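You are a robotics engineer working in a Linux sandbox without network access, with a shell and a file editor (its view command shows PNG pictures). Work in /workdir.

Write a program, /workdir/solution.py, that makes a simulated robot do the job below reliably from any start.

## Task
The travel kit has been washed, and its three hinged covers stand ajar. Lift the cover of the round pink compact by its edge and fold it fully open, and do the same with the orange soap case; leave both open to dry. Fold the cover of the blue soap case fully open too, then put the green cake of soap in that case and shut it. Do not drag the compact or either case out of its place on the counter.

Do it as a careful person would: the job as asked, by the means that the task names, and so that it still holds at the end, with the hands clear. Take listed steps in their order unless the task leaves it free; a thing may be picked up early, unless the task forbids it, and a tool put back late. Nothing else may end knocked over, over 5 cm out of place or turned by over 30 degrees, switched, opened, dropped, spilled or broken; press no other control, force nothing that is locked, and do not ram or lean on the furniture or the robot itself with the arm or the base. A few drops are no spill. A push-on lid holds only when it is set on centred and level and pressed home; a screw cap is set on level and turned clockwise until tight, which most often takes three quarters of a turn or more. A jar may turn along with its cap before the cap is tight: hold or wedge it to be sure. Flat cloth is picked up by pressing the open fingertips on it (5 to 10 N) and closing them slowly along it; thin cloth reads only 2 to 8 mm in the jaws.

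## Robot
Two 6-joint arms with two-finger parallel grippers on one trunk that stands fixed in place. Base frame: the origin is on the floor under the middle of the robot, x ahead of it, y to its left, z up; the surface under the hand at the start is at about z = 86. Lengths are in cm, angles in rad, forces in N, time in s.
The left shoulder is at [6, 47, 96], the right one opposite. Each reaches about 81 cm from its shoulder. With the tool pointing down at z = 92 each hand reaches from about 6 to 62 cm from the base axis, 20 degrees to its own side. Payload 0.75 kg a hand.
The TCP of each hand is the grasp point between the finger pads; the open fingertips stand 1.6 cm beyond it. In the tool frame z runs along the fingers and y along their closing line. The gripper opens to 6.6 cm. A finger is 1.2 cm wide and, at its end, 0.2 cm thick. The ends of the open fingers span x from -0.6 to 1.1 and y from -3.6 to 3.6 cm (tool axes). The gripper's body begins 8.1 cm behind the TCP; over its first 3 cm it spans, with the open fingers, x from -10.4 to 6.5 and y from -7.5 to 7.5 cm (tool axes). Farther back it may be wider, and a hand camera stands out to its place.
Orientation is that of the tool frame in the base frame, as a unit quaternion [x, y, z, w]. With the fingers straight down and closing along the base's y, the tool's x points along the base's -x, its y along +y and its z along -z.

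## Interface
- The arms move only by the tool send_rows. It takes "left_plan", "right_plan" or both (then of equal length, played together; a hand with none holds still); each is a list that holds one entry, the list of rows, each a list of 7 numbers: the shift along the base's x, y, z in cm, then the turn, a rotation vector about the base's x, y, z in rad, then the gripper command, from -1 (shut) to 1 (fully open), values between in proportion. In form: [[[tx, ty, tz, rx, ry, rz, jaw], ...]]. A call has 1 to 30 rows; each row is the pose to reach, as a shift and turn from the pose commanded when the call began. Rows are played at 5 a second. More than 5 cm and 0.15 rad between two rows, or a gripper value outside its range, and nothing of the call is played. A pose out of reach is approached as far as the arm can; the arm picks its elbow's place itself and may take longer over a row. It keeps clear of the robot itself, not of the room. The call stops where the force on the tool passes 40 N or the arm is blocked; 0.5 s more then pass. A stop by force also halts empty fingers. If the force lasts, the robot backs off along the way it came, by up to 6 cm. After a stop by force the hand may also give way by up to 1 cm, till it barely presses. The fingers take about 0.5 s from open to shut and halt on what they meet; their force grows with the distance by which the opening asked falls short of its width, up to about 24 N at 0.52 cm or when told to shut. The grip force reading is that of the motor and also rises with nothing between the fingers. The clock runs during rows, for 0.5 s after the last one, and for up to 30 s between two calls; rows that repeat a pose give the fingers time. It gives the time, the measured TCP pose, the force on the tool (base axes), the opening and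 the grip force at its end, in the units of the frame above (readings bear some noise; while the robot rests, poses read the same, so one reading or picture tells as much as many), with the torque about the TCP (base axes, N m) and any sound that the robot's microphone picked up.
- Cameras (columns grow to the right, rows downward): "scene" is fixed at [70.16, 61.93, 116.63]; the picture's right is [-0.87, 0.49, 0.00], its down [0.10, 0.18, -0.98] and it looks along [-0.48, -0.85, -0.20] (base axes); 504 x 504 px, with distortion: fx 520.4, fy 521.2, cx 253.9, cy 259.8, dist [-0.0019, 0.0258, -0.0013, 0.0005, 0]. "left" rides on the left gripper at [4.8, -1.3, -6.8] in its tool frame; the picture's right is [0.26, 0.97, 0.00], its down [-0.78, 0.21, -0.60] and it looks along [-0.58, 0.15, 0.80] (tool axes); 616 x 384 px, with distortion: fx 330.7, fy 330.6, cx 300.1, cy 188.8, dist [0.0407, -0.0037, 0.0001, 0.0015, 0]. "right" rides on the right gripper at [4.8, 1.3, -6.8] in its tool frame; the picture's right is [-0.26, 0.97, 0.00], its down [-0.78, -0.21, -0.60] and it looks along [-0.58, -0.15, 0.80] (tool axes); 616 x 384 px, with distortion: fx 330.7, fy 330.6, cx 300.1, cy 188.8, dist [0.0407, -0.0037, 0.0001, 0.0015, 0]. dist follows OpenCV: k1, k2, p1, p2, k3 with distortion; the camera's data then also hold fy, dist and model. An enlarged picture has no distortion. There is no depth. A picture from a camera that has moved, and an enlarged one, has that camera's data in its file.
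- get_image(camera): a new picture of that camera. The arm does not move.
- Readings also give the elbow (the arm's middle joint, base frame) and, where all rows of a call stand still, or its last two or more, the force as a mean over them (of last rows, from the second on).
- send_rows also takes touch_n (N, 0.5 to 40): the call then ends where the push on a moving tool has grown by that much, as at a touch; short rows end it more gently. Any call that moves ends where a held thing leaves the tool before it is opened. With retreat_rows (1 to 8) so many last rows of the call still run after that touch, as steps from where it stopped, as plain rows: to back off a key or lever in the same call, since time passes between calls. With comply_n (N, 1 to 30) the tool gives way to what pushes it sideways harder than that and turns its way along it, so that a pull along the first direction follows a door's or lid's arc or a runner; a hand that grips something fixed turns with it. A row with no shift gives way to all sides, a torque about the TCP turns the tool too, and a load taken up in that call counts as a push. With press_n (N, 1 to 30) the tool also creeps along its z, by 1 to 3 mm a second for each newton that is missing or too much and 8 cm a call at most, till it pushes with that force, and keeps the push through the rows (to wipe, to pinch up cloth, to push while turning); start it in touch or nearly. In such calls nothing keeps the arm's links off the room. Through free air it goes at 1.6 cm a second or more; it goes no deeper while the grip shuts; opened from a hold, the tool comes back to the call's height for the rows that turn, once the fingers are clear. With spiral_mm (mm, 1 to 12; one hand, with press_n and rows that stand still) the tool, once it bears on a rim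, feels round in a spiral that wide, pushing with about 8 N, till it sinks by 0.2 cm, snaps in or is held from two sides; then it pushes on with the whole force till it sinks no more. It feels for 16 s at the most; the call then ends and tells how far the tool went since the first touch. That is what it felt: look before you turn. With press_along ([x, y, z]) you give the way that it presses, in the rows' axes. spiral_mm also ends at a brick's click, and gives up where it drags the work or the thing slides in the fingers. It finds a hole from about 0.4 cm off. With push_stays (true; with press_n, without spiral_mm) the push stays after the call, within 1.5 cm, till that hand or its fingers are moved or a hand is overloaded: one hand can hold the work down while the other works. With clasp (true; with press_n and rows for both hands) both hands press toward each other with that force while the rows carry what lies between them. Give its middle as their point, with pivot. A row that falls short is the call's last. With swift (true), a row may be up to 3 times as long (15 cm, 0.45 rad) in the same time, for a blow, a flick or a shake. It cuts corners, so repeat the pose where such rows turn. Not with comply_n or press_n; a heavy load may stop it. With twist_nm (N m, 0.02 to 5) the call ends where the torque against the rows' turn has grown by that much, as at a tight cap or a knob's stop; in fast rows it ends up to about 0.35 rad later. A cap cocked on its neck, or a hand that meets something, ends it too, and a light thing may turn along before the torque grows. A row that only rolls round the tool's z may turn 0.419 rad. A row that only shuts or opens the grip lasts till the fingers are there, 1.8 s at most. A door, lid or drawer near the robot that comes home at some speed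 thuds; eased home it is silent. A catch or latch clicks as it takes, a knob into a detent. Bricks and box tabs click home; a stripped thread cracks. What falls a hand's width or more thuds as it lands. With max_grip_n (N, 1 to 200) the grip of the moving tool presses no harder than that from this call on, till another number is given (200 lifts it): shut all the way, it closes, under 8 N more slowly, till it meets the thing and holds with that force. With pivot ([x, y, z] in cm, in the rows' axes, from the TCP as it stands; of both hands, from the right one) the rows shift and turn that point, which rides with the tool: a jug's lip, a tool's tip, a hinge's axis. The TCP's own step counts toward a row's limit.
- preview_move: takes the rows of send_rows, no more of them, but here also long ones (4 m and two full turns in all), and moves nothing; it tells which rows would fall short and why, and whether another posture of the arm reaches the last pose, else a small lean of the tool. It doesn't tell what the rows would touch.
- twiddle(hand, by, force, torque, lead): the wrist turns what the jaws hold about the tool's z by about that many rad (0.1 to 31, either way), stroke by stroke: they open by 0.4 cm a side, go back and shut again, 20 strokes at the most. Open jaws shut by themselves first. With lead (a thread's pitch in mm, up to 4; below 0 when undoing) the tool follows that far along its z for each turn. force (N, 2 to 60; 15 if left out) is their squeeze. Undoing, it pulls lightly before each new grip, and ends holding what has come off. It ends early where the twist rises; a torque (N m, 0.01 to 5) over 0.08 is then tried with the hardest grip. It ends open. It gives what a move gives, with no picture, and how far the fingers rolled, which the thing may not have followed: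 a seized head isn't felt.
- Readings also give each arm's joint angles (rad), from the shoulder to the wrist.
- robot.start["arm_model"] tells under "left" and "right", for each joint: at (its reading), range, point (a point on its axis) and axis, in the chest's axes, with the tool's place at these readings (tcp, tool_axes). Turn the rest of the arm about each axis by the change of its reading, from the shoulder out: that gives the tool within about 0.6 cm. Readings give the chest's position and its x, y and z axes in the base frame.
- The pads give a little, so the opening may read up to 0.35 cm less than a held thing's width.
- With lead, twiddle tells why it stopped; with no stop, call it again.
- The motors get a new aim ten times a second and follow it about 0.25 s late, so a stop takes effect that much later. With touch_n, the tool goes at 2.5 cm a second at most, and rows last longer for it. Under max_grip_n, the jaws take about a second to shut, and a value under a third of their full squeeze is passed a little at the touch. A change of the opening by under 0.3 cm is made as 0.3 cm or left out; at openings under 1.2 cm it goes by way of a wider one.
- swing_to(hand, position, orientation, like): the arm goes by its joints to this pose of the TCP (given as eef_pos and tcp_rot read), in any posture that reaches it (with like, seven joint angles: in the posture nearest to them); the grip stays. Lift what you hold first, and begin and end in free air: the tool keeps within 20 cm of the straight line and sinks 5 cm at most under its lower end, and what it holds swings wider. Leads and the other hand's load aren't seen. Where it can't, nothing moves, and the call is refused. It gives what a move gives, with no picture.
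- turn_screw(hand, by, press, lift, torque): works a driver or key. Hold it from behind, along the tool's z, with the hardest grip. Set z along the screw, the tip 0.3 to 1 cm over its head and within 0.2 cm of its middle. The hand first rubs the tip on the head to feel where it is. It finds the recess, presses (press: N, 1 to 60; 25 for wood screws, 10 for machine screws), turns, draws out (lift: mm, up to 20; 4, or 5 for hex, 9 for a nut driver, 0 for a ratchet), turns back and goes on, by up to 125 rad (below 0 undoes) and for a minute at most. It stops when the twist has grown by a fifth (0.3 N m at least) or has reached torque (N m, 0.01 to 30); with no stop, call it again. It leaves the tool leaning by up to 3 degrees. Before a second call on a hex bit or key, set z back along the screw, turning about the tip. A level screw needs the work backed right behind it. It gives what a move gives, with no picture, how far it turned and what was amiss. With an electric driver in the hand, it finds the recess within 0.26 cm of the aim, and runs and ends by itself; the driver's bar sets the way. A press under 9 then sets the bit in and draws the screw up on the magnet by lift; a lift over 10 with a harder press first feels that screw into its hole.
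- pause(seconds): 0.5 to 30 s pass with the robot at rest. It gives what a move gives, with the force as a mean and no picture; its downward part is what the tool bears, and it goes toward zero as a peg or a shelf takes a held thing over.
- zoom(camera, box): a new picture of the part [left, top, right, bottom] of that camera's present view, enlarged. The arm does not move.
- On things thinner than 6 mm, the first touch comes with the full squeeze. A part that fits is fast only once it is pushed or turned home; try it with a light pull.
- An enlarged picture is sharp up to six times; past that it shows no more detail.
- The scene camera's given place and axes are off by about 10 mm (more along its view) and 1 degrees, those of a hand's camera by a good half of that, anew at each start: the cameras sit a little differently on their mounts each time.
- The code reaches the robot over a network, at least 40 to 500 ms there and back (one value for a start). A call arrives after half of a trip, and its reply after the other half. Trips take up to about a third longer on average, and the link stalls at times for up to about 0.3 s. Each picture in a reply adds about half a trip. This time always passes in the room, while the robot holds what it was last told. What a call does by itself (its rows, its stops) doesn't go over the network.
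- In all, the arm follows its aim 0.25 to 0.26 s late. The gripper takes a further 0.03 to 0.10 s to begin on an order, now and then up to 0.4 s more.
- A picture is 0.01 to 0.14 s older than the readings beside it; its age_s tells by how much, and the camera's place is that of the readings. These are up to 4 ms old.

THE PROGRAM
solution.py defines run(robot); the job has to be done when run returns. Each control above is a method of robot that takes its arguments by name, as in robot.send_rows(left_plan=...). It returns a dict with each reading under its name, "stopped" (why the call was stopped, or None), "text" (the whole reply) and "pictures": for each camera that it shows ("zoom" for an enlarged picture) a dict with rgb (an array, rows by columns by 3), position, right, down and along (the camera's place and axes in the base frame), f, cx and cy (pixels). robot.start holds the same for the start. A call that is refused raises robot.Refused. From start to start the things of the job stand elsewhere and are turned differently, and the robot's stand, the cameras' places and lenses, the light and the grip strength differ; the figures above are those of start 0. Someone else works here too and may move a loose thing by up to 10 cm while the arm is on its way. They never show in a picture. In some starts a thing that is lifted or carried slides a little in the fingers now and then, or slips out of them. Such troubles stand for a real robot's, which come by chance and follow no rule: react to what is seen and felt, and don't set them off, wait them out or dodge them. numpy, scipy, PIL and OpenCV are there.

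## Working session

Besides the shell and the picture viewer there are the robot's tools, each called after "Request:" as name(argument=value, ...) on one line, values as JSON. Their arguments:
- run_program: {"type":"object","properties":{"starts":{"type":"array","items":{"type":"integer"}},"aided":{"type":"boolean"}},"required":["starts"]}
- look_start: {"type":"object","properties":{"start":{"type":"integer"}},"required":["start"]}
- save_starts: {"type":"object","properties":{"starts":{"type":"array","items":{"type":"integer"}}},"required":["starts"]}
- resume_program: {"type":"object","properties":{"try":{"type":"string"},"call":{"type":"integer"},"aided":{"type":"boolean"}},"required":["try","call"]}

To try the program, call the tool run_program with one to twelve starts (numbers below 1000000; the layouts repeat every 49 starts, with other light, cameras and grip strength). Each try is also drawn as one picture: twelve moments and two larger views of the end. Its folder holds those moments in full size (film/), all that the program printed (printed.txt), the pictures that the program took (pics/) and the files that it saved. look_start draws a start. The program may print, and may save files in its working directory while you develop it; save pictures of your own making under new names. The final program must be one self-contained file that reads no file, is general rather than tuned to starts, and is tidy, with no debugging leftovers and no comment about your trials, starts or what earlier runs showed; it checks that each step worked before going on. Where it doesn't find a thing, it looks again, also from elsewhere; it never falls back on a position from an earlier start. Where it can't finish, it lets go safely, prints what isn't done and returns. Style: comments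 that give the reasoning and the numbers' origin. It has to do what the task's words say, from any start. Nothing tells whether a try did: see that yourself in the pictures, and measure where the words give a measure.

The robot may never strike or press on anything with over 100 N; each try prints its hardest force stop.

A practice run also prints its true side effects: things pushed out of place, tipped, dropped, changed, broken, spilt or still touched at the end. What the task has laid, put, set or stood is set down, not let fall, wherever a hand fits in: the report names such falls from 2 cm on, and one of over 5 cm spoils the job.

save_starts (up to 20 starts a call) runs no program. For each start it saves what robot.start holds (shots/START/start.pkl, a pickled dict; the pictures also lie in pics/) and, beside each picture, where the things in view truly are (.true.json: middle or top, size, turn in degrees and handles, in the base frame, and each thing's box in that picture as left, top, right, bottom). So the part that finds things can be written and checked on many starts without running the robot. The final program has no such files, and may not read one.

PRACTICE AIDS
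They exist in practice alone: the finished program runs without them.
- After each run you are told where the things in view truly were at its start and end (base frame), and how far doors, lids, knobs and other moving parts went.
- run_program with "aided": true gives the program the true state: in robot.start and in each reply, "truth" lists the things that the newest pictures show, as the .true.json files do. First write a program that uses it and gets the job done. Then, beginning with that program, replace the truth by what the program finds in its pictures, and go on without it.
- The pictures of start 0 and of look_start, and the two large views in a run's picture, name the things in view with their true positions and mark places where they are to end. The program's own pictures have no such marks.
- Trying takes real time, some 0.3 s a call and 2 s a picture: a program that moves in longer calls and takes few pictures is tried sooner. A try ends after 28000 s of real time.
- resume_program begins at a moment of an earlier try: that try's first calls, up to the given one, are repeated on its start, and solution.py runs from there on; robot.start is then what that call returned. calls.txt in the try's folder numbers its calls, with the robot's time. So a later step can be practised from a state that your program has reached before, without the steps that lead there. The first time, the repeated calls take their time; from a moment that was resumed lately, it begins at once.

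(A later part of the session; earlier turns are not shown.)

```bash
cd /workdir && cat src/10_base.py src/20_things.py
```

```text
"""Opens the compact and both soap cases of the travel kit, puts the soap into the blue case and shuts it.

Things are found and measured by fitting their outlines to pictures of the hand cameras, and the same
fits calibrate the arms. Every move on a thing is planned in that thing's frame, is preceded by a fresh
look at it, and is followed by another that checks the result. Lengths are in cm, angles in rad.
"""
import re
from contextlib import contextmanager, suppress
from copy import copy
from functools import cache, partial
from heapq import heappop, heappush
from itertools import islice, product
from typing import NamedTuple

import cv2
import numpy as np
from scipy.ndimage import map_coordinates
from scipy.spatial.transform import Rotation

DEG = np.pi / 180
UP = np.array([0.0, 0.0, 1.0])
COUNTER = 86.0  # height of the counter, from the robot's description
SIDES = {"left": -1, "right": 1}


class GiveUp(Exception):
    """A step cannot be done."""


def turn(vector):
    return cv2.Rodrigues(np.asarray(vector, float))[0]


def turn_vector(matrix):
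    return Rotation.from_matrix(matrix).as_rotvec()


def about_y(angle):
    c, s = np.cos(angle), np.sin(angle)
    return np.array([[c, 0, s], [0, 1, 0], [-s, 0, c]])


def about_z(angle):
    c, s = np.cos(angle), np.sin(angle)
    return np.array([[c, -s, 0], [s, c, 0], [0, 0, 1]])


def unit(vector):
    return vector / np.linalg.norm(vector)


def axes(first, second):
    """A right-handed frame along `first`, its second axis as near to `second` as can be."""
    first = unit(first)
    second = unit(second - first * (second @ first))
    return np.c_[first, second, np.cross(first, second)]


def wrap(angle):
    return (angle + np.pi) % (2 * np.pi) - np.pi


def shortfall(value, wanted):
    """A planning cost: 0 where a margin is as large as wanted, 1 where there is none."""
    return max(0.0, 1 - value / wanted) ** 2


# ---------------------------------------------------------------- arm and hand geometry
# Link lengths and joint ranges are those of robot.start["arm_model"]; the upper arm has a
# 6 cm crank at the elbow. Joints: waist, shoulder, elbow, forearm roll, wrist pitch, tool roll.

UPPER_ARM, FOREARM, WRIST_TO_TCP, CRANK = 30.594, 30.0, 19.97, np.arctan2(6, 30)
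# The ranges are narrowed so that the arm is never quite stretched and the wrist never straight:
# the robot's own solver then has one posture to choose from.
JOINT_LOW = np.array([-2.9, -1.7, CRANK + 0.22, -2.95, 0.22, -2.95])
JOINT_HIGH = np.array([2.9, 1.17, 2.95, 2.95, 2.12, 2.95])


def shoulder(side):
    return np.array([6.0, -47.0 * SIDES[side], 96.0])


def forward(side, q):
    """Place and axes of the TCP at these joint angles."""
    s = SIDES[side]
    waist = about_z(s * q[0])
    forearm = waist @ about_y(q[1] + q[2])
    tool = forearm @ about_z(s * q[3]) @ about_y(q[4]) @ about_z(s * q[5])
    elbow = shoulder(side) + UPPER_ARM * (waist @ about_y(q[1] + CRANK))[:, 2]
    return elbow + FOREARM * forearm[:, 2] + WRIST_TO_TCP * tool[:, 2], tool


def inverse(side, place, tool):
    """Joint angles for a TCP pose, elbow up. Out of reach, the elbow comes out below its range."""
    s = SIDES[side]
    wrist = place - WRIST_TO_TCP * tool[:, 2] - shoulder(side)
    heading = np.arctan2(wrist[1], wrist[0])
    cosine = (wrist @ wrist - UPPER_ARM ** 2 - FOREARM ** 2) / (2 * UPPER_ARM * FOREARM)
    bend = np.arccos(np.clip(cosine, -1, 1))
    lean = (np.arctan2(np.hypot(*wrist[:2]), wrist[2])
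            - np.arctan2(FOREARM * np.sin(bend), UPPER_ARM + FOREARM * np.cos(bend)))
    m = (about_z(heading) @ about_y(lean + bend)).T @ tool
    return np.array([s * heading, lean - CRANK, bend + CRANK, s * np.arctan2(m[1, 2], m[0, 2]),
                     np.arccos(np.clip(m[2, 2], -1, 1)), s * np.arctan2(m[2, 1], -m[2, 0])])


def joint_margin(q):
    """How far (rad) these postures stay inside the joint ranges; below 0 they are unusable."""
    return min(np.min(q - JOINT_LOW), np.min(JOINT_HIGH - q))


def posture_cost(q):
    """The planning cost of these postures. With its elbow bent by under 0.65 rad, an arm reads
    its joints' friction as up to 40 N, which sets off the force stop."""
    margin, bend = joint_margin(q), np.min(q[..., 2]) - CRANK
    return shortfall(margin, 0.25) + 30 * shortfall(bend, 0.85) + shortfall(bend, 1.3) if margin > 0 else np.inf


FULL_GAP, TIP = 6.6, 1.6  # widest opening; fingertips beyond the TCP


def finger_section(back):
    """A finger's cross-section `back` cm behind its tip, as measured in pictures of the hand:
    its two edges along the tool's x, and its inner and outer face beyond half the opening."""
    return (np.minimum(0.69 + 0.28 * back, 2.95), -np.minimum(0.3 + 0.36 * back, 2.8),
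            0.02 + 0.095 * np.minimum(back, 4.6), np.minimum(0.15 + 0.47 * back, 2.65))


def finger_points(backs, across):
    high, low, inner, outer = finger_section(backs)
    return np.vstack([np.c_[low + (high - low) * share, face, TIP - backs]
                      for share in np.linspace(0, 1, across) for face in (inner, outer)])


def block_points(x0, x1, half_y, back0, back1):
    """Points on a block: close together on its edges, lest a thin cover pass between them."""
    spans = ((x0, x1), (-half_y, half_y), (TIP - back1, TIP - back0))

    def grid(*steps):
        lines = [np.linspace(a, b, int((b - a) / step) + 2) for (a, b), step in zip(spans, steps)]
        return np.stack(np.meshgrid(*lines), -1).reshape(-1, 3)

    return np.unique(np.vstack([grid(*np.roll(steps, k)) for steps in ((0.6, 99, 99), (1.5, 1.5, 99)) for k in range(3)]), axis=0)


FINGER = finger_points(np.r_[np.arange(0, 5, 0.35), 5.5:9.5:1.0], 3)
# Behind the fingers: their rail, the motor and wrist, and a camera housing to either side.
HAND_BODY = np.vstack([block_points(-2, 2, 7.5, 9.4, 12), block_points(-3.7, 3.2, 3.5, 12, 23),
                       block_points(2, 6.5, 2.8, 9.4, 11.8), block_points(-11, -3.7, 2.3, 11.2, 15)])
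FOREARM_END = np.array(list(product((-3, 3), (-3, 0, 3), range(-18, 1, 3))))  # along z up to the wrist


def both_fingers(points, gap):
    one = points + [0, gap / 2, 0]
    return [one, one * [1, -1, 1]]


def hand_points(gap):
    return np.vstack([*both_fingers(FINGER, gap), HAND_BODY])


def camera_mount(side):
    """The hand camera's nominal place and axes (right, down, along) in the tool frame."""
    s = SIDES[side]
    return (np.array([4.753, 1.263 * s, -6.82]),
            axes(np.array([-0.2561 * s, 0.9666, 0.0]), np.array([-0.7755, -0.2055 * s, -0.597])))


# ---------------------------------------------------------------- the things
# A thing's frame has its origin under its middle on the counter, x toward the hinge (across the
# soap) and y along the hinge (along the soap). Sizes are measured from outlines in pictures.

def ring(half_x, half_y, radius, z):
    """A rectangle with round corners at height z."""
    angle = np.repeat(np.arange(4), 6) * np.pi / 2 + np.tile(np.linspace(0, np.pi / 2, 6), 4)
    corner = np.repeat([[1, 1], [-1, 1], [-1, -1], [1, -1]], 6, 0) * [half_x - radius, half_y - radius]
    return np.c_[corner + radius * np.c_[np.cos(angle), np.sin(angle)], np.full(24, z)]


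def slab(half_x, half_y, radius, z0, z1, lower_edge=0.0, upper_edge=0.0):
    """Corner points of a rounded block; its lower and upper edges are rounded by the given radii."""
    rings = []
    for edge, z, inward in ((lower_edge, z0, 1), (upper_edge, z1, -1)):
        for angle in (0, np.pi / 4, np.pi / 2) if edge else (0,):
            inset = edge * (1 - np.sin(angle))
            rings.append(ring(half_x - inset, half_y - inset, max(radius - inset, 0.01),
                              z + inward * edge * (1 - np.cos(angle))))
    return np.vstack(rings)


def disc(radius, z0, z1):
    angle = np.arange(32) * np.pi / 16
    return np.vstack([np.c_[radius * np.cos(angle), radius * np.sin(angle), np.full(32, z)] for z in (z0, z1)])


def pillow():
    def squarish(degrees, power):
        circle = np.c_[np.cos(degrees * DEG), np.sin(degrees * DEG)]
        return np.sign(circle) * np.abs(circle) ** (2 / power)

    outline = squarish(np.arange(0, 360, 15), 2.8) * [2.63, 4.03]
    return np.vstack([np.c_[outline * scale, np.full(24, 1.3 + 1.33 * height)]
                      for scale, height in squarish(np.arange(-75, 76, 25), 4.2)])


def box_distance(points, middle, half):
    beyond = np.abs(points - middle) - half
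    return np.linalg.norm(np.maximum(beyond, 0), axis=-1) + np.minimum(beyond.max(-1), 0)


def slab_distance(points, middle, half, radius):
    """Signed distance from a block whose upright edges are rounded."""
    offset = points - middle
    aside = box_distance(offset[:, :2], 0, np.array(half[:2]) - radius)
    return box_distance(np.c_[np.maximum(aside, 0), offset[:, 2]], 0, (radius, half[2]))


class Case:
    """A soap case: an open box of 6.8 x 10 x 3.2 with 0.2 walls, and a cover with a tab."""
    hinge, least_open, full_open = np.array([3.4, 0, 3.3]), 0.0, 130 * DEG
    base = slab(3.4, 5, 1.23, 0.13, 3.12, lower_edge=0.48)
    cover = [slab(3.4, 5, 1.21, 0, 1.12, 0.52, 0.52) - [3.35, 0, 0], slab(0.5, 1.21, 0.1, 0.12, 0.4) - [6.85, 0, 0]]

    @staticmethod
    def base_distance(points):
        return np.maximum(slab_distance(points, (0, 0, 1.6), (3.4, 5, 1.6), 1.2),
                          -slab_distance(points, (0, 0, 5.3), (3.2, 4.8, 5), 1.0))

    @staticmethod
    def cover_distance(points):
        return np.minimum(slab_distance(points, (-3.4, 0, 0.55), (3.4, 5, 0.55), 1.2),
                          box_distance(points, (-7.0, 0, 0.27), (0.45, 1.2, 0.2)))


class Compact:
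    """The compact: two discs of 7 cm across, with powder in the lower one. It stands ajar, and is
    never taken to be shut, for its base alone has that outline too."""
    hinge, least_open, full_open = np.array([3.5, 0, 1.1]), 32 * DEG, 125 * DEG
    base = disc(3.48, 0.05, 1.0)
    cover = [disc(3.43, 0, 0.56) - [3.45, 0, 0]]
    powder = disc(2.79, 1.0, 1.02)

    @staticmethod
    def base_distance(points):
        return slab_distance(points, (0, 0, 0.5), (3.5, 3.5, 0.5), 3.5)

    @staticmethod
    def cover_distance(points):
        return slab_distance(points, (-3.5, 0, 0.3), (3.5, 3.5, 0.3), 3.5)


class Soap:
    """The cake of soap: a pillow of 5.2 x 8 x 2.6."""
    hinge, least_open, full_open = np.zeros(3), 0.0, 0.0
    base, cover = pillow(), []

    @staticmethod
    def base_distance(points):
        return box_distance(points, (0, 0, 1.3), (1.8, 3.2, 0.5)) - 0.8


def from_cover(shape, points, angle):
    """Signed distance of points in a thing's frame from its cover at this angle."""
    return shape.cover_distance((points - shape.hinge) @ about_y(angle))


class Colour(NamedTuple):
    """Hue (degrees), its width and the least saturation, from pictures under many lights."""
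    hue: float
    width: float
    saturation: float


PINK, BEIGE, ORANGE = Colour(338, 22, 0.05), Colour(28, 14, 0.10), Colour(27, 16, 0.20)
BLUE, GREEN = Colour(221, 16, 0.20), Colour(142, 19, 0.10)


class Thing:
    """A thing of the job. Its pose is (x, y, heading of its frame, angle of its cover)."""

    def __init__(self, name, shape, colour):
        self.name, self.shape, self.colour = name, shape, colour
        self.pose = None

    def frame(self, pose=None):
        x, y, heading, _ = self.pose if pose is None else pose
        return np.array([x, y, COUNTER]), about_z(heading)

    @contextmanager
    def supposed_at(self, pose):
        """Suppose the thing to have another pose, for planning ahead."""
        self.pose, known = pose, self.pose
        yield
        self.pose = known

    def supposed_open(self, angle):
        return self.supposed_at(np.r_[self.pose[:3], angle])

    def solids(self, angle):
        """The convex parts in the thing's frame, the base first."""
        return [self.shape.base] + [part @ about_y(angle).T + self.shape.hinge for part in self.shape.cover]

    def placed(self, poses):
        """Tool poses (place, axes, ...) in the thing's frame, taken to the base frame."""
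        origin, heading = self.frame()
        return [(origin + heading @ place, heading @ tool, *rest) for place, tool, *rest in poses]

    def distance(self, points):
        """Signed distance of points in the base frame from the thing."""
        origin, heading = self.frame()
        local = (points - origin) @ heading
        distance = self.shape.base_distance(local)
        if self.shape.cover:
            distance = np.minimum(distance, from_cover(self.shape, local, self.pose[3]))
        return distance
```

```bash
cd /workdir && cat src/40_world.py src/55_plan.py src/60_open.py
```

```text
# ---------------------------------------------------------------- what is known
# The hands are not where their readings say. One Kalman filter therefore estimates, from all
# pictures, the things' poses together with each arm's errors: six joint offsets, the shift (3)
# and tilt (2) of its foot, and the shift (3) and turn (3) of its camera on the mount.

ARM_SPREAD = np.r_[np.array([0.8, 1, 1, 2.5, 2.5, 2.5]) * DEG, [0.4] * 3, [0.5 * DEG] * 2, [0.6] * 3, [0.5 * DEG] * 3]
# What that model leaves unexplained in one picture: shift, turn, cover angle.
VIEW_NOISE = np.diag(np.r_[[0.08] * 3, [0.4 * DEG] * 3, 0.7 * DEG] ** 2)
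NEW_SPREAD = np.array([2.0, 2.0, 15 * DEG, 15 * DEG])  # of a pose that was only guessed
POSE_PARTS = [0, 1, 5, 6]  # where a pose's four numbers stand among those of a Fit
FAIR_FIT, GOOD_FIT = 0.52, 0.66  # right fits mostly reach 0.7; a base that fits without its cover, up to 0.6

# The counter is bare round the kit and in front of it. Clutter begins this far behind and beside
# the kit's outer things, and is this tall: a jug and cups on the right, spools on the left.
TALL_CLUTTER = 14.5
CLUTTER = [("compact", (3.5, -18), TALL_CLUTTER), ("compact", (16, -5.5), 6), ("orange", (5, 18), 6)]
# A row of machines stands along the wall. Their low feet begin 6 cm before it, and a lever rises
# from HEADROOM to overhang the counter by 12.5 cm.
BACK_ROW, HEADROOM = 73.0, 24.0
TRUNK_RADIUS = 6.0


class World:
    def __init__(self):
        self.compact, self.soap = Thing("the pink compact", Compact, PINK), Thing("the soap", Soap, GREEN)
        self.orange, self.blue = Thing("the orange case", Case, ORANGE), Thing("the blue case", Case, BLUE)
        self.things = [self.compact, self.orange, self.blue, self.soap]
        self.state = np.zeros(50)
        self.spread = np.diag(np.r_[ARM_SPREAD, ARM_SPREAD, np.tile(NEW_SPREAD, 4)] ** 2)
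        self.slot = {"left": slice(0, 17), "right": slice(17, 34)}
        self.slot.update({thing: slice(34 + 4 * k, 38 + 4 * k) for k, thing in enumerate(self.things)})

    def tool_pose(self, side, q, errors=None):
        """The true pose of the TCP at these joint readings."""
        errors = self.state[self.slot[side]] if errors is None else errors
        place, tool = forward(side, q + errors[:6])
        tilt = turn([*errors[9:11], 0])
        return tilt @ (place - shoulder(side)) + shoulder(side) + errors[6:9], tilt @ tool

    def joints(self, side, place, tool):
        """The joint readings at which the TCP truly has this pose."""
        errors = self.state[self.slot[side]]
        tilt = turn([*errors[9:11], 0])
        place = (place - shoulder(side) - errors[6:9]) @ tilt + shoulder(side)
        return inverse(side, place, tilt.T @ tool) - errors[:6]

    def clearance(self, points, but=()):
        """The least distance of these points from the things (but those named), and that from the
        parts of the counter that hold clutter. Glass and dark levers do not show well in pictures,
        so the hand stays out of those parts altogether."""
        x, height = points[:, 0], points[:, 2] - COUNTER
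        if any(thing.pose is None for thing in self.things):
            return np.full(2, height.min() - TALL_CLUTTER)
        distances = []
        for neighbour, (back, aside), tall in CLUTTER:
            corner = getattr(self, neighbour).pose[:2] + [back, aside]
            middle = (corner[0] + 50, corner[1] + np.sign(aside) * 50, COUNTER)
            distances.append(slab_distance(points, middle, (50, 50, tall), 5))
        distances += [np.maximum(BACK_ROW - 6 - x, height - 4.5), BACK_ROW - x,
                      np.maximum(BACK_ROW - 12.5 - x, (HEADROOM - height - 0.55 * (x - BACK_ROW)) * 0.88),
                      np.hypot(x, points[:, 1]) - TRUNK_RADIUS]
        return np.array([min(thing.distance(points).min() for thing in self.things if thing not in but), np.min(distances)])

    def free_angle(self, thing):
        """How far a cover can open and still leave the blue case's cover room to swing."""
        origin, heading = self.blue.frame()
        sweep = np.vstack([part for angle in np.linspace(0, Case.full_open, 27) for part in self.blue.solids(angle)[1:]])
        sweep = np.vstack([sweep, between(sweep, parts=4)]) @ heading.T + origin
        origin, heading = thing.frame()
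        for angle in np.arange(thing.shape.full_open, 90 * DEG, -5 * DEG):
            # A stroke that ends short of the hinge's stop ends less exactly, and needs more room.
            if from_cover(thing.shape, (sweep - origin) @ heading, angle).min() > (0.4 if angle == thing.shape.full_open else 1.1):
                break
        return angle

    def camera_pose(self, side, q, errors=None):
        errors = self.state[self.slot[side]] if errors is None else errors
        place, tool = self.tool_pose(side, q, errors)
        offset, mount = camera_mount(side)
        return place + tool @ (offset + errors[11:14]), tool @ turn(errors[14:]) @ mount

    def set_camera(self, view):
        """Give a view its best known camera pose, and mask its fingers."""
        view.place, view.axes = self.camera_pose(view.side, view.joints)
        place, tool = self.tool_pose(view.side, view.joints)
        view.free[:] = 1
        view.hide([finger @ tool.T + place for finger in both_fingers(finger_points(np.array([0, 6.0]), 2), view.gap)])

    def update(self, effect, noise, change, gained):
        """Take in a fit that had `effect @ spread @ effect.T + noise` as its prior."""
        prior = np.linalg.inv(effect @ self.spread @ effect.T + noise)
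        gain = self.spread @ effect.T @ prior
        self.state += gain @ change
        self.spread -= gain @ (np.linalg.inv(prior) - np.linalg.inv(prior + gained)) @ gain.T
        for thing in self.things:
            if thing.pose is not None:
                thing.pose = self.state[self.slot[thing]].copy()

    def learn_mount(self, view):
        """Calibrate a camera on its fingers, before any thing was measured with it."""
        effect = np.eye(len(self.state))[self.slot[view.side]][11:]
        noise = np.diag(np.r_[[0.05] * 3, [0.2 * DEG] * 3] ** 2)
        error, gained, quality = fit_fingers(view, effect @ self.spread @ effect.T + noise)
        if quality > 0.7:
            self.update(effect, noise, error - effect @ self.state, gained)
        return quality > 0.7

    def reset(self, thing, pose, spread=NEW_SPREAD):
        """Forget all about a thing but this rough pose."""
        slot = self.slot[thing]
        thing.pose = self.state[slot] = np.array(pose, float)
        self.spread[slot, :] = self.spread[:, slot] = 0
        self.spread[slot, slot] = np.diag(spread ** 2)

    def loosen(self, thing, spread):
        """Allow for a thing having moved by about this much."""
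        self.spread[self.slot[thing], self.slot[thing]] += np.diag(spread ** 2)

    def arm_effect(self, view, origin):
        """How each of the arm's errors makes a thing at `origin` appear shifted and turned."""
        effect = np.zeros((7, len(self.state)))
        slot = self.slot[view.side]
        for k, nudge in enumerate(np.eye(17) * 1e-4):
            place, frame = self.camera_pose(view.side, view.joints, self.state[slot] + nudge)
            back = view.axes @ frame.T
            effect[:6, slot.start + k] = np.r_[back @ (origin - place) + view.place - origin, turn_vector(back)] / 1e-4
        return effect

    def track(self, view, thing, least_quality=FAIR_FIT, least_seen=0.5):
        """Refine a thing's pose if the view shows it where it was believed to be."""
        origin, heading = thing.frame()
        effect = self.arm_effect(view, origin)
        effect[POSE_PARTS, self.slot[thing]] = np.eye(4)
        spread = effect @ self.spread @ effect.T + VIEW_NOISE
        fit = Fit(view, thing, origin, heading, thing.pose[3], spread)
        # 30 is far out for a chi-square of seven numbers: the thing has moved, or this is not it.
        if fit.quality < least_quality or fit.seen < least_seen or fit.change @ np.linalg.solve(spread, fit.change) > 30:
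            return None
        self.update(effect, VIEW_NOISE, fit.change, fit.gained)
        self.set_camera(view)
        return fit

    def fit_free(self, view, thing, pose, spread):
        """Fit a thing near a supposed pose without learning from it. Gives the fit and the pose."""
        origin, heading = thing.frame(pose)
        effect = self.arm_effect(view, origin)
        own = np.zeros((7, 4))
        own[POSE_PARTS, range(4)] = spread
        whole = effect @ self.spread @ effect.T + VIEW_NOISE + own @ own.T
        fit = Fit(view, thing, origin, heading, pose[3], whole)
        scaled = np.linalg.solve(whole, fit.change)
        pose = pose + spread * (own.T @ scaled)
        if fit.change @ scaled > 30 or not thing.shape.least_open - 8 * DEG < pose[3] < thing.shape.full_open + 8 * DEG:
            fit.quality = 0.0
        return fit, pose

    def candidates(self, view, thing, anywhere):
        """Fits of a thing with their poses: near its last place, and anywhere in the view if asked."""
        angles = np.arange(thing.shape.least_open, thing.shape.full_open + 0.1, 16 * DEG)
        guesses = [np.r_[thing.pose[:3], angle] for angle in angles] if thing.pose is not None else []
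        guesses += guess_poses(view, thing, angles) if anywhere else []
        found = [self.fit_free(view, thing, pose, NEW_SPREAD) for pose in guesses]
        return [(fit, pose) for fit, pose in found if fit.seen > 0.5 and pose[0] < BACK_ROW - 7]

    def find(self, views, thing):
        """Search views for a thing. Each candidate is tried in all of them. One view alone can
        mistake which way a cover faces, or take clutter of a like colour for the thing, so it is
        only searched near the thing's last place, and has to fit well. So has the soap, for on its
        edge it has much the same outline."""
        for view in views:
            self.set_camera(view)
        found = sorted((c for view in views for c in self.candidates(view, thing, len(views) > 1)),
                       key=lambda c: -c[0].quality)
        tried = []
        for fit, pose in found:
            if fit.quality < FAIR_FIT or len(tried) == 8:
                break
            if any(np.all(np.abs(np.r_[pose[:2] - other[:2], wrap(pose[2:] - other[2:])]) < NEW_SPREAD)
                   for *_, other in tried):
                continue
            fits = [self.fit_free(view, thing, pose, NEW_SPREAD / 2)[0] for view in views]
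            tried.append((sum(f.length * f.seen * (f.quality - 0.45) for f in fits if f.seen > 0.5), fit.quality, pose))
        score, quality, pose = max(tried, key=lambda t: t[0], default=(0, 0, None))
        if score <= 0 or (quality < GOOD_FIT and (len(views) == 1 or thing is self.soap)):
            return False
        self.reset(thing, pose)
        tracked = False
        for view in views:
            self.set_camera(view)
            tracked |= self.track(view, thing) is not None
        return tracked

    def soap_in_case(self, view):
        """Whether the soap lies down in the blue case: seen from above, it then fills a third to a half
        of the case's mouth, and none of it shows over the rim."""
        origin, heading = self.blue.frame()
        green = view.mask(GREEN)
        mouth, wider = [view.region(solid @ heading.T + origin) for solid in (ring(3.6, 5.2, 1.4, 3.2), slab(4.4, 6, 2, 3.2, 5))]
        return green[mouth].sum() > 0.15 * mouth.sum() > 3 * green[wider & ~mouth].sum()

    def green_patch(self, views):
        """For soap that does not lie flat: roughly where it is and the way across it, from the view
        that shows most green round its last place. Gives None if none shows a fair part of it."""
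        near = disc(12, 3, 3) + self.soap.frame()[0]
        patches = [(np.argwhere(view.mask(GREEN) & view.region(near))[::9, ::-1], view) for view in views]
        patch, view = max(patches, key=lambda entry: len(entry[0]), default=([], None))
        if len(patch) < 60:  # the whole soap covers 2000 to 4000 pixels
            return None
        points = np.array([view.ground(pixel, COUNTER + 3) for pixel in patch])
        return points.mean(0), np.r_[np.linalg.eigh(np.cov(points[:, :2].T))[1][:, 0], 0]


# ---------------------------------------------------------------- choosing a stroke
# A stroke is a list of poses (place, tool axes, opening, cover angle) in a thing's frame. The first and
# the last are clear of the thing.

APPROACH = 4.0  # the fingers go in and out along their own axis by this far
LEAST_ROOM = -0.45  # the hand's shape and the clutter's parts of the counter are drawn generously


def backed_off(pose, distance=APPROACH):
    place, tool, *rest = pose
    return (place - distance * tool[:, 2], tool, *rest)


def weigh(arms, thing, choices):
    """Of these (cost, stroke) choices, the one that an arm can do with most reach and room to spare.
    Gives its whole cost, and the plan: that arm, a lookout for measuring the thing, and the stroke."""
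    ranked = []
    for (own_cost, poses), arm in product(choices, arms):
        postures = np.array([arm.joints(place, tool) for place, tool, _, _ in thing.placed(poses)])
        jerk = np.abs(np.diff(postures[1:-1], axis=0)).max()  # large where the wrist is nearly straight
        if jerk < 0.8:
            ranked.append((own_cost + posture_cost(postures) + 0.2 * jerk, arm, postures, poses))
    least, best = np.inf, None
    for cost, arm, postures, poses in sorted(ranked, key=lambda choice: choice[0]):
        if cost >= least:
            break
        room = np.min([arm.room([postures[k]], poses[k][2], [thing]) for k in (0, 1, -1, -2, *range(2, len(poses) - 2, 2))], 0)
        # An open case tips over at a touch on its cover, so room from the things counts most.
        cost += 3 * shortfall(min(room), SAFE_ROOM) + 20 * shortfall(room[0], 1.2)
        if min(room) > LEAST_ROOM and cost < least:
            extra, lookout = arm.lookout(thing, postures[0], poses[0][2])
            if cost + extra < least:
                least, best = cost + extra, (arm, lookout, poses)
    return least, best


def best_plan(arms, thing, choices):
    _, best = weigh(arms, thing, choices)
    if best is None:
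        raise GiveUp(f"no hand can get at {thing.name}")
    return best


# ---------------------------------------------------------------- opening a cover
# The hinges are stiffer than the bases are heavy: a cover that is simply lifted tips its base.
# So one hand does both jobs. The shut fingers go in from the side; the lower one holds the base
# down by its rim, and the upper one lifts the cover by its edge as they spread. The hand rolls
# so that neither finger slides on what it touches, for a sliding finger would drag the base.


class Stroke(NamedTuple):
    """One spreading of the fingers, on the +y side of a thing's frame."""
    held: tuple  # where the lower finger presses on the base
    lifted: tuple  # where the upper finger meets the cover's edge, from the hinge in the cover's frame
    backs: tuple  # how far behind their tips the two fingers touch
    across: tuple  # and where: 0.5 in their middle, 1 at their edge nearest the hinge
    until: float  # the greatest cover angle (degrees)
    bearings: range  # from where the hand may come (degrees): 0 is the front, 90 the side
    cost: float = 0  # for planning: strokes off the middle shift the base, and short levers need more force
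    steady: float = 0  # up to this opening the hand does not roll
    overshoot: float = 0.3  # the fingers open this much past the hinge's stop, to cover errors of place


# A case takes two strokes: its slit is only wide enough near the front, and from there the fingers
# cannot spread all the way. There is a stroke for each side that a hand may have to come from. The
# figures come from the shapes: the shut fingers pass the slit with 3 mm to spare, the lower tip comes
# down inside the walls, the upper one keeps out of the crack at the hinge, and the gripper's wide
# rail stays as high over the counter as can be. In a second stroke from the front, the lower finger
# is braced against the wall, so the upper one may slide on the cover.
STROKES = {Case: [Stroke((-3.2, 0, 3.2), (-7.45, 0, 0.07), (1.2, 3.6), (0.5, 0.5), 62, range(0, 19, 6)),
                  Stroke((-3.0, 4.4, 3.2), (-6.55, 4.55, 0), (1.05, 2.85), (1, 0.55), 66, range(21, 54, 4), 0.25),
                  Stroke((-2.8, 4.6, 3.2), (-6.0, 4.85, 0), (0.95, 2.4), (1, 0.6), 66, range(53, 74, 4), 0.3),
                  Stroke((-2.6, 4.72, 3.2), (-5.6, 4.9, 0), (0.85, 2.0), (1, 0.65), 66, range(70, 106, 4), 0.3),
                  Stroke((-2.3, 4.8, 3.2), (-5.2, 4.95, 0), (0.85, 2.05), (1, 0.65), 66, range(94, 106, 4), 0.8),
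                  Stroke((-3.2, 0, 3.2), (-2, 0, 0), (2.9, 0), (0.5, 0.5), 180, range(0, 7, 6), steady=4.2),
                  Stroke((-3.2, 1.2, 3.2), (-2, 0, 0), (2.9, 0), (1, 0.5), 180, range(14, 57, 7), 0.1, steady=4.2),
                  Stroke((-1.9, 4.8, 3.2), (-4.3, 5, 0), (1.4, 3.4), (1, 1), 180, range(40, 125, 7), 0.3),
                  Stroke((-1.5, 4.8, 3.2), (-4.7, 5, 0), (1.3, 4.2), (1, 1), 180, range(54, 104, 7), 0.3),
                  Stroke((-0.8, 4.8, 3.2), (-4.5, 5, 0), (1.3, 4.0), (1, 1), 180, range(82, 118, 7), 0.6),
                  Stroke((-2.3, 4.8, 3.2), (-3.8, 5, 0), (1.4, 3.4), (1, 1), 180, range(54, 111, 7), 1.0),
                  Stroke((-2.3, 4.8, 3.2), (-3.6, 5, 0), (2.2, 3.2), (1, 1), 180, range(47, 62, 7), 1.0)],
           Compact: [Stroke((-1.1, 2.15, 1.0), (-4.1, 3.45, 0), (0, 2.6), (1, 1), 180, range(32, 100, 6), overshoot=0)]}
HALF_OPEN = 67 * DEG  # a case's first stroke ends just short of this
HOLD_DOWN = 13  # N on the base; with half of that, the fingers' taper squeezes it out from between them


@cache
def spread_poses(shape, stroke, flank, upper, bearing):
    """Poses (place, tool axes, opening, cover angle) of a stroke in the thing's frame. `flank` is
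    the side (+-y) that it works on and `upper` the finger (+-y) that lifts."""
    held = np.array(stroke.held) * [1, flank, 1]
    toward = np.array([-np.cos(bearing), flank * np.sin(bearing), 0.8])
    angles = np.arange(10, 170, 2) * DEG
    chords = np.array([shape.hinge + about_y(a) @ (np.array(stroke.lifted) * [1, flank, 1]) - held for a in angles])

    def contact(lifting, opening):
        high, low, _, outer = finger_section(stroke.backs[lifting])
        return np.array([(high + low) / 2 + (high - low) * (stroke.across[lifting] - 0.5) * upper * flank,
                         upper * (2 * lifting - 1) * (opening / 2 + outer), TIP - stroke.backs[lifting]])

    def pose(opening, angle):
        # The span between the fingers' contacts is the chord from the held place to the lifted one.
        span = contact(1, max(opening, stroke.steady)) - contact(0, max(opening, stroke.steady))
        reached = np.interp(np.linalg.norm(span), np.linalg.norm(chords, axis=1), angles)
        chord = np.array([np.interp(reached, angles, part) for part in chords.T])
        tool = axes(chord, toward) @ axes(span, -UP).T
        angle = reached if opening > stroke.steady or not stroke.steady else angle
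        place = held - tool @ contact(0, opening)
        # Where another part of the finger gets to the cover first, the cover is farther on.
        finger = both_fingers(FINGER, opening)[upper < 0] @ tool.T + place
        while angle < np.pi and from_cover(shape, finger, angle).min() < -0.05:
            angle += DEG
        return place, tool, opening, angle

    def poses(openings):
        found = [pose(0.0, 20 * DEG)]
        for opening in openings:
            found.append(pose(opening, found[-1][3]))
        return found

    # The gripper makes no step of under 0.3 cm, and reaches openings under 1.2 cm by way of a wider one.
    _, _, openings, results = zip(*poses(np.linspace(1.3, FULL_GAP, 15)))
    last = np.interp(min(stroke.until * DEG, shape.full_open), results, openings)
    last = min(last + stroke.overshoot * (stroke.until * DEG > shape.full_open), FULL_GAP)
    return poses(np.linspace(1.3, last, int((last - 1.3) / 0.36) + 1))


def opening_choices(thing, goal):
    """Strokes that fit under the cover as it stands, each from its widest opening that leaves a
    good slit (or else from shut), with their cost."""
    def slit(place, tool, opening, angle):
        fingers = np.vstack(both_fingers(FINGER, opening)) @ tool.T + place
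        return from_cover(thing.shape, fingers, thing.pose[3]).min() if angle < thing.pose[3] else 0.0

    for stroke in STROKES[thing.shape]:
        if stroke.until * DEG > thing.pose[3] + 15 * DEG:
            for flank, upper, bearing in product((1, -1), (1, -1), stroke.bearings):
                poses = spread_poses(thing.shape, stroke, flank, upper, bearing * DEG)
                if goal < thing.shape.full_open:
                    poses = poses[:3] + [pose for pose in poses[3:] if pose[3] < goal]
                while len(poses) > 3 and slit(*poses[1]) > 0.45:
                    poses = poses[1:]
                if slit(*poses[0]) > 0.15:
                    # After a case's first stroke the hand leaves the way it came, which takes least room.
                    place, tool, _, _ = poses[0 if stroke.until * DEG < HALF_OPEN else -1]
                    yield (shortfall(slit(*poses[0]), 0.6) + stroke.cost,
                           [backed_off(poses[0]), *poses, backed_off((place, tool, 0.0, poses[-1][3]))])
```

```bash
cd /workdir && cat src/70_job.py
```

```text
# ---------------------------------------------------------------- the job

NEAR_ENOUGH = 5 * DEG  # a cover's angle is measured to about 1.5 degrees
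PRESS_FORCES = (9, 16, 23, 29, 35)  # N, tried in turn till the catch clicks; a catch takes up to about 25
IN_PLACE = 2.3  # the strokes shift a case by up to 1.5 cm, and its first place is known to 0.8 cm
SOAP_GRIP = 15  # N
ATTEMPTS = 8
# Spots to look at (ahead, and to the arm's own side), so that the counter within reach shows twice.
OVERVIEW = ((48, 28), (48, 12), (28, 0), (32, 20))


class Job:
    def __init__(self, robot):
        self.world = World()
        self.arms = [Arm(robot, self.world, side) for side in SIDES]
        self.working = self.arms[0]
        self.view = None  # the last picture from a lookout
        self.around = []  # the last pictures round a place where a thing was sought
        self.blue_home = None  # where the blue case stood at first
        self.lookouts = {}  # for each thing, the arm and posture from which its cover was last measured

    def take(self, arm):
        """Let this arm work; the other one gets out of its way."""
        if self.working is not arm:
            self.working.park()
        self.working = arm

    def overview(self, distance=44, swing=0.0):
        """Pictures of the counter from each hand."""
        views = []
        for arm in self.arms:
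            self.take(arm)
            views += arm.views_of([(np.array([x, -SIDES[arm.side] * y, COUNTER]), distance, swing) for x, y in OVERVIEW])
        return views

    def survey(self):
        """Calibrate the cameras and find all four things."""
        for arm in self.arms:
            arm.park()
        views = self.overview()
        for side in SIDES:
            any(self.world.learn_mount(view) for view in views if view.side == side)
        for thing in self.world.things:
            for swing in (0.5, -0.5, None):
                if self.world.find(views, thing):
                    break
                if swing is None:
                    raise GiveUp(f"{thing.name} is nowhere to be seen")
                views += self.overview(38, swing)
        self.blue_home = self.world.blue.frame()[0]

    def locate(self, thing):
        """Look for a thing afresh: round its last place, then all over the counter."""
        self.around, last = [], thing.frame()[0]
        for arm in sorted(self.arms, key=lambda arm: arm is not self.working):
            self.take(arm)
            self.around += arm.views_of([(last, 40, 0), (last, 33, 0.5), (last, 33, -0.5)])
            if self.world.find(self.around, thing):
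                return
        if not self.world.find(self.around + self.overview(), thing):
            raise GiveUp(f"{thing.name} is nowhere to be seen")

    def measure(self, arm, thing, lookout, touched=False):
        """Measure a thing from close by. Tells whether it is about as it was believed to be. Once it
        was touched, its cover may stand at any angle."""
        believed = thing.pose
        self.take(arm)
        arm.travel(lookout)
        arm.set_opening(FULL_GAP)
        self.view = arm.look()
        if (touched or not self.world.track(self.view, thing, GOOD_FIT)) and not self.world.find([self.view], thing):
            self.locate(thing)
            self.take(arm)
            arm.travel(lookout)
        return np.all(np.abs(thing.pose - believed) < [1.5, 1.5, 6 * DEG, 2.5 * DEG])

    def reach_for(self, arm, thing, lookout, poses):
        """Measure a thing and bring the hand to the first of these poses in its frame. Tells whether
        the thing is still there, so that the hand may go on."""
        for _ in range(2):
            if not self.measure(arm, thing, lookout):
                return False
            place, tool, opening, _ = thing.placed(poses)[0]
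            arm.set_opening(opening)
            arm.travel(arm.joints(place, tool), pace=2)
            # This closest picture counts most. If the fingers hide too much, a second look from
            # the lookout has to do for showing that nobody moved the thing.
            self.world.loosen(thing, NEW_SPREAD / 12)
            if self.world.track(arm.look(), thing, least_seen=0.15):
                break
        return True

    def spread(self, arm, poses):
        """Put the fingers in under a cover and spread them."""
        place, tool, _, _ = poses[1]
        arm.line(place - 1.5 * tool[:, 2] + 0.15 * UP, tool)
        arm.settle()
        arm.line(place + 0.15 * UP, tool, pace=0.7)
        sunk = 0.2  # what finger and rim give under the load; the readings correct it
        for _ in range(2):
            arm.follow([arm.leaning(place - sunk * UP, tool, HOLD_DOWN)], pace=1.5, touching=True)
            sunk = place[2] - arm.pose()[0][2]
        if sunk > 0.9:
            raise Blocked("the lower finger does not meet the base")
        # The fingers step half-way through each step of the hand. Joints stick and jump in a
        # pause, so only the last steps go singly, to feel for the hinge's stop.
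        steps = [(arm.leaning(place - sunk * UP, tool, HOLD_DOWN), opening) for place, tool, opening, _ in poses[1:-1]]
        path = between([q for q, _ in steps], parts=2)
        openings = np.repeat([opening for _, opening in steps], 2)[1:-1].tolist()
        done = 0
        for step in range(max(len(steps) - 3, 1), len(steps)):
            arm.follow(path[done:2 * step], openings=openings[done:2 * step], touching=True)
            done, (place, tool, opening, _) = 2 * step, poses[step + 1]
            if arm.gap < opening - 0.25:
                break
        # The lower finger lets go of the base before the fingers shut, or it would drag it along.
        arm.follow([arm.joints(place + (0.1 - sunk) * UP, tool)], openings=[arm.gap - 0.4], touching=True)
        arm.set_opening(0)
        place, tool, _, _ = poses[-1]
        arm.line(place + 0.1 * UP, tool)

    def push(self, arm, poses):
        """Push a thing along, or a cover toward shut. A cover that gets there is pressed home."""
        _, (place, tool, _, _), *stroke, clear, away = poses
        arm.line(place, tool)
        arm.follow([arm.joints(place, tool) for place, tool, _, _ in stroke], pace=0.5, touching=True)
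        place, _, _, angle = stroke[-1]
        for force in PRESS_FORCES if angle == 0 else ():
            arm.follow([arm.leaning(place - 0.2 * UP, tool, force)], pace=0.5, hold=2, touching=True)
            if arm.clicked:
                break
        arm.line(*clear[:2], pace=0.7)
        arm.line(*away[:2])

    def stands_at(self, thing, goal):
        if goal:  # only a stroke against the hinge's stop ends at an exact angle
            return thing.pose[3] > goal - (NEAR_ENOUGH if goal == thing.shape.full_open else 15 * DEG)
        # A cover that only rests on its catch stands 2.5 degrees open: the click tells better.
        return thing.pose[3] < (NEAR_ENOUGH if any(arm.clicked for arm in self.arms) else 1 * DEG)

    def move_cover(self, thing, goal):
        """Work on a cover, stroke by stroke, till it is seen to stand at this angle."""
        for _ in range(ATTEMPTS):
            if self.stands_at(thing, goal):
                return
            choices = opening_choices(thing, goal) if goal else islice(shutting_choices(self.arms, thing), 300)
            arm, lookout, poses = best_plan(self.arms, thing, choices)
            self.lookouts[thing] = arm, lookout
            if self.reach_for(arm, thing, lookout, poses):
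                arm.clicked = False
                try:
                    (self.spread if goal else self.push)(arm, thing.placed(poses))
                except Blocked:
                    arm.withdraw(0)
                self.world.reset(thing, [*thing.pose[:3], min(poses[-1][3], thing.shape.full_open)])
                self.measure(arm, thing, lookout, touched=True)
        if not self.stands_at(thing, goal):
            raise GiveUp(f"the cover of {thing.name} stays at {thing.pose[3] / DEG:.0f} degrees")

    def lift_blue_early(self):
        """The first stroke on the blue cover needs the hand low beside the case. Where the other covers
        will stand in its way once open, it is done now; that cover is still folded open in its turn."""
        compact, orange, blue, _ = self.world.things
        now, _ = weigh(self.arms, blue, opening_choices(blue, HALF_OPEN))
        with compact.supposed_open(self.world.free_angle(compact)), orange.supposed_open(self.world.free_angle(orange)):
            later, _ = weigh(self.arms, blue, opening_choices(blue, HALF_OPEN))
        if later > now + 5:  # about the cost of having only half a centimetre of room
            self.move_cover(blue, HALF_OPEN)

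    def open_cover(self, thing):
        """Fold a cover fully open, or for now as far as it keeps out of the blue cover's way."""
        self.move_cover(thing, self.world.free_angle(thing))

    def leave_open(self):
        """Make sure that the two covers stand fully open in the end."""
        for thing in self.world.things[:2]:
            if thing in self.lookouts:
                arm, lookout = self.lookouts[thing]
                self.world.loosen(thing, NEW_SPREAD / 5)
                self.measure(arm, thing, lookout)
            self.move_cover(thing, thing.shape.full_open)

    def soap_in_hand(self, arm, grip):
        """Where the soap truly sits in the hand (the TCP's pose in its frame), from a picture."""
        view, (place, tool) = arm.look(), arm.pose()
        heading = tool @ grip[1].T
        spread = np.zeros((7, 7))
        spread[:3, :3] = tool @ np.diag([0.7, 0.15, 0.5]) ** 2 @ tool.T
        spread[3:6, 3:6] = tool @ np.diag(np.array([3, 8, 2]) * DEG) ** 2 @ tool.T
        spread[6, 6] = 1
        origin = place - heading @ grip[0]
        fit = Fit(view, self.world.soap, origin, heading, 0, spread)
        heading = turn(fit.change[3:6]) @ heading
        return (place - origin - fit.change[:3]) @ heading, heading.T @ tool

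    def carry(self, carry):
        """From just before the soap: take it, carry it low to its target and set it down."""
        arm, grip = carry.arm, tips_at(GRIP_HEIGHT, carry.take)
        (place, tool), = self.world.soap.placed([grip])
        arm.line(place - 2 * tool[:, 2], tool)
        arm.settle()
        arm.line(place, tool, pace=0.7)
        arm.settle()
        arm.set_opening(0, max_grip_n=SOAP_GRIP)
        if not 4.6 < arm.gap < 5.3:  # the soap alone reads 5.1; with a case's wall it reads 5.4
            raise Blocked("the fingers did not close on the soap's width")
        soap = (Soap.base - grip[0]) @ grip[1]
        start = raised(place, tool, soap)
        _, route = carry_route(arm, start, raised(*release_pose(carry.target, soap, carry.leave), soap), soap)
        if route is None:
            raise Blocked("there is no way for the soap")
        arm.line(*start)
        arm.follow(route, pace=2)
        grip = self.soap_in_hand(arm, grip)
        place, tool = release_pose(carry.target, (Soap.base - grip[0]) @ grip[1], carry.leave)
        arm.line(place + UP, tool, pace=0.7)
        arm.settle()
        if carry.target.shape is Case:
            self.let_into_case(arm, place, tool)
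        else:
            arm.line(place, tool, pace=0.5)
        arm.withdraw(FULL_GAP)

    def let_into_case(self, arm, place, tool):
        """Let the soap go as low in the case as the fingers can open. Fingers that bear on the walls
        would lift the case, so they close a little again before they rise."""
        for higher in (0, 0.35, 0.7, 1.2):
            arm.line(place + higher * UP, tool, pace=0.5)
            arm.set_opening(RELEASE_GAP)
            let_go = arm.gap > RELEASE_GAP - 0.1
            arm.set_opening(arm.gap - 0.4)
            if let_go:
                arm.line(place + (higher + 2) * UP, tool)
                arm.set_opening(FULL_GAP)
                if arm.gap > FULL_GAP - 0.2:
                    return

    def rake(self, pushed, thing, choices):
        """Push something by the best of these strokes, which are given in a thing's frame."""
        arm, lookout, poses = best_plan(self.arms, thing, choices)
        if self.reach_for(arm, thing, lookout, poses):
            try:
                self.push(arm, thing.placed(poses))
            except Blocked:
                arm.withdraw(0)
            self.world.reset(pushed, [*arm.pose()[0][:2], *pushed.pose[2:]])

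    def find_soap(self):
        """Look for the soap, and tell whether it lies flat. After a slip it may lean on the case or
        stand on its edge instead, and is then brushed down."""
        soap, blue = self.world.soap, self.world.blue
        try:
            self.locate(soap)
            return True
        except GiveUp:
            patch = self.world.green_patch(self.around)
            if patch is None:
                raise
        self.world.reset(soap, [*patch[0][:2], *soap.pose[2:]])
        self.rake(soap, blue, brushing_choices(blue, *patch))
        return False

    def move_soap(self, into_case, slack=1.2):
        """One try at carrying the soap. Tells whether it is then seen in the case."""
        soap, blue = self.world.soap, self.world.blue
        plan = plan_soap(self.world, self.arms, into_case, slack)
        if plan is None:
            self.rake(soap, soap, shoving_choices(self.arms, soap))
            self.locate(soap)
            return False
        carry, lookout, beside = plan
        arm, grip = carry.arm, backed_off((*tips_at(GRIP_HEIGHT, carry.take), FULL_GAP, 0))
        if carry.target is blue and not self.measure(arm, blue, beside):
            return False
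        if not self.reach_for(arm, soap, lookout, [grip]):
            return False
        try:
            self.carry(carry)
            self.world.reset(soap, [*carry.target.pose[:3], 0])
        except Blocked:
            self.world.reset(soap, [*arm.pose()[0][:2], *soap.pose[2:]])
            arm.withdraw(FULL_GAP)
        for _ in range(ATTEMPTS // 2):
            if carry.target is blue:
                self.measure(arm, blue, beside, touched=True)
                if self.world.soap_in_case(self.view):
                    return True
            if self.find_soap():
                return False
        raise GiveUp("the soap does not come to lie flat")

    def open_blue(self):
        """Fold the blue cover open. Where it would come to hang over the soap, that is moved away first."""
        for _ in range(ATTEMPTS):
            now = awkwardness(self.arms, self.world.soap)
            with self.world.blue.supposed_open(Case.full_open):
                if awkwardness(self.arms, self.world.soap) <= now + 2:
                    break
            self.move_soap(into_case=False)
        self.move_cover(self.world.blue, Case.full_open)

    def put_soap_in(self):
        if not any(self.move_soap(True, 1.2 + 0.6 * attempt) for attempt in range(2 * ATTEMPTS)):
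            raise GiveUp("the soap does not get into the case")
        self.world.things.remove(self.world.soap)  # it goes with the case now

    def put_blue_back(self):
        """Soap that slips can knock the blue case aside. Once shut, it is then slid back to its place,
        along one of its edges at a time."""
        blue = self.world.blue
        for pushes_left in range(ATTEMPTS // 2, -1, -1):
            origin, heading = blue.frame()
            off = (self.blue_home - origin) @ heading
            if np.linalg.norm(off) < IN_PLACE:
                return
            if not pushes_left:
                raise GiveUp("the blue case stays out of its place")
            way = np.round(np.arctan2(off[1], off[0]) / (90 * DEG)) * 90 * DEG
            self.rake(blue, blue, slides(blue, way, np.abs(off).max(), 2.2))  # over the rim of a flat tray
            self.world.reset(blue, [*self.blue_home[:2], *blue.pose[2:]])
            self.locate(blue)
            self.move_cover(blue, 0)

    def rest(self):
        """Draw the working arm back. Each move on a thing has let go of it by now, blocked or not."""
        with suppress(Blocked):
            self.working.park()

    def persist(self, step):
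        """Do a step. It goes by what it sees, so it can be begun again if a move on the way is blocked."""
        for _ in range(2):
            with suppress(Blocked):
                return step()
            self.rest()
        return step()


def run(robot):
    job = Job(robot)
    world = job.world
    steps = [("finding the things", job.survey),
             ("making room for the blue cover", job.lift_blue_early),
             ("opening the compact", partial(job.open_cover, world.compact)),
             ("opening the orange case", partial(job.open_cover, world.orange)),
             ("opening the blue case", job.open_blue),
             ("putting the soap in", job.put_soap_in),
             ("shutting the blue case", partial(job.move_cover, world.blue, 0)),
             ("checking the open covers", job.leave_open),
             ("checking the blue case's place", job.put_blue_back)]
    try:
        while steps:
            job.persist(steps[0][1])
            steps.pop(0)
    except (GiveUp, Blocked) as trouble:
        print(f"Stopped: {trouble}. Not done: {', '.join(name for name, _ in steps)}.")
    job.rest()
```

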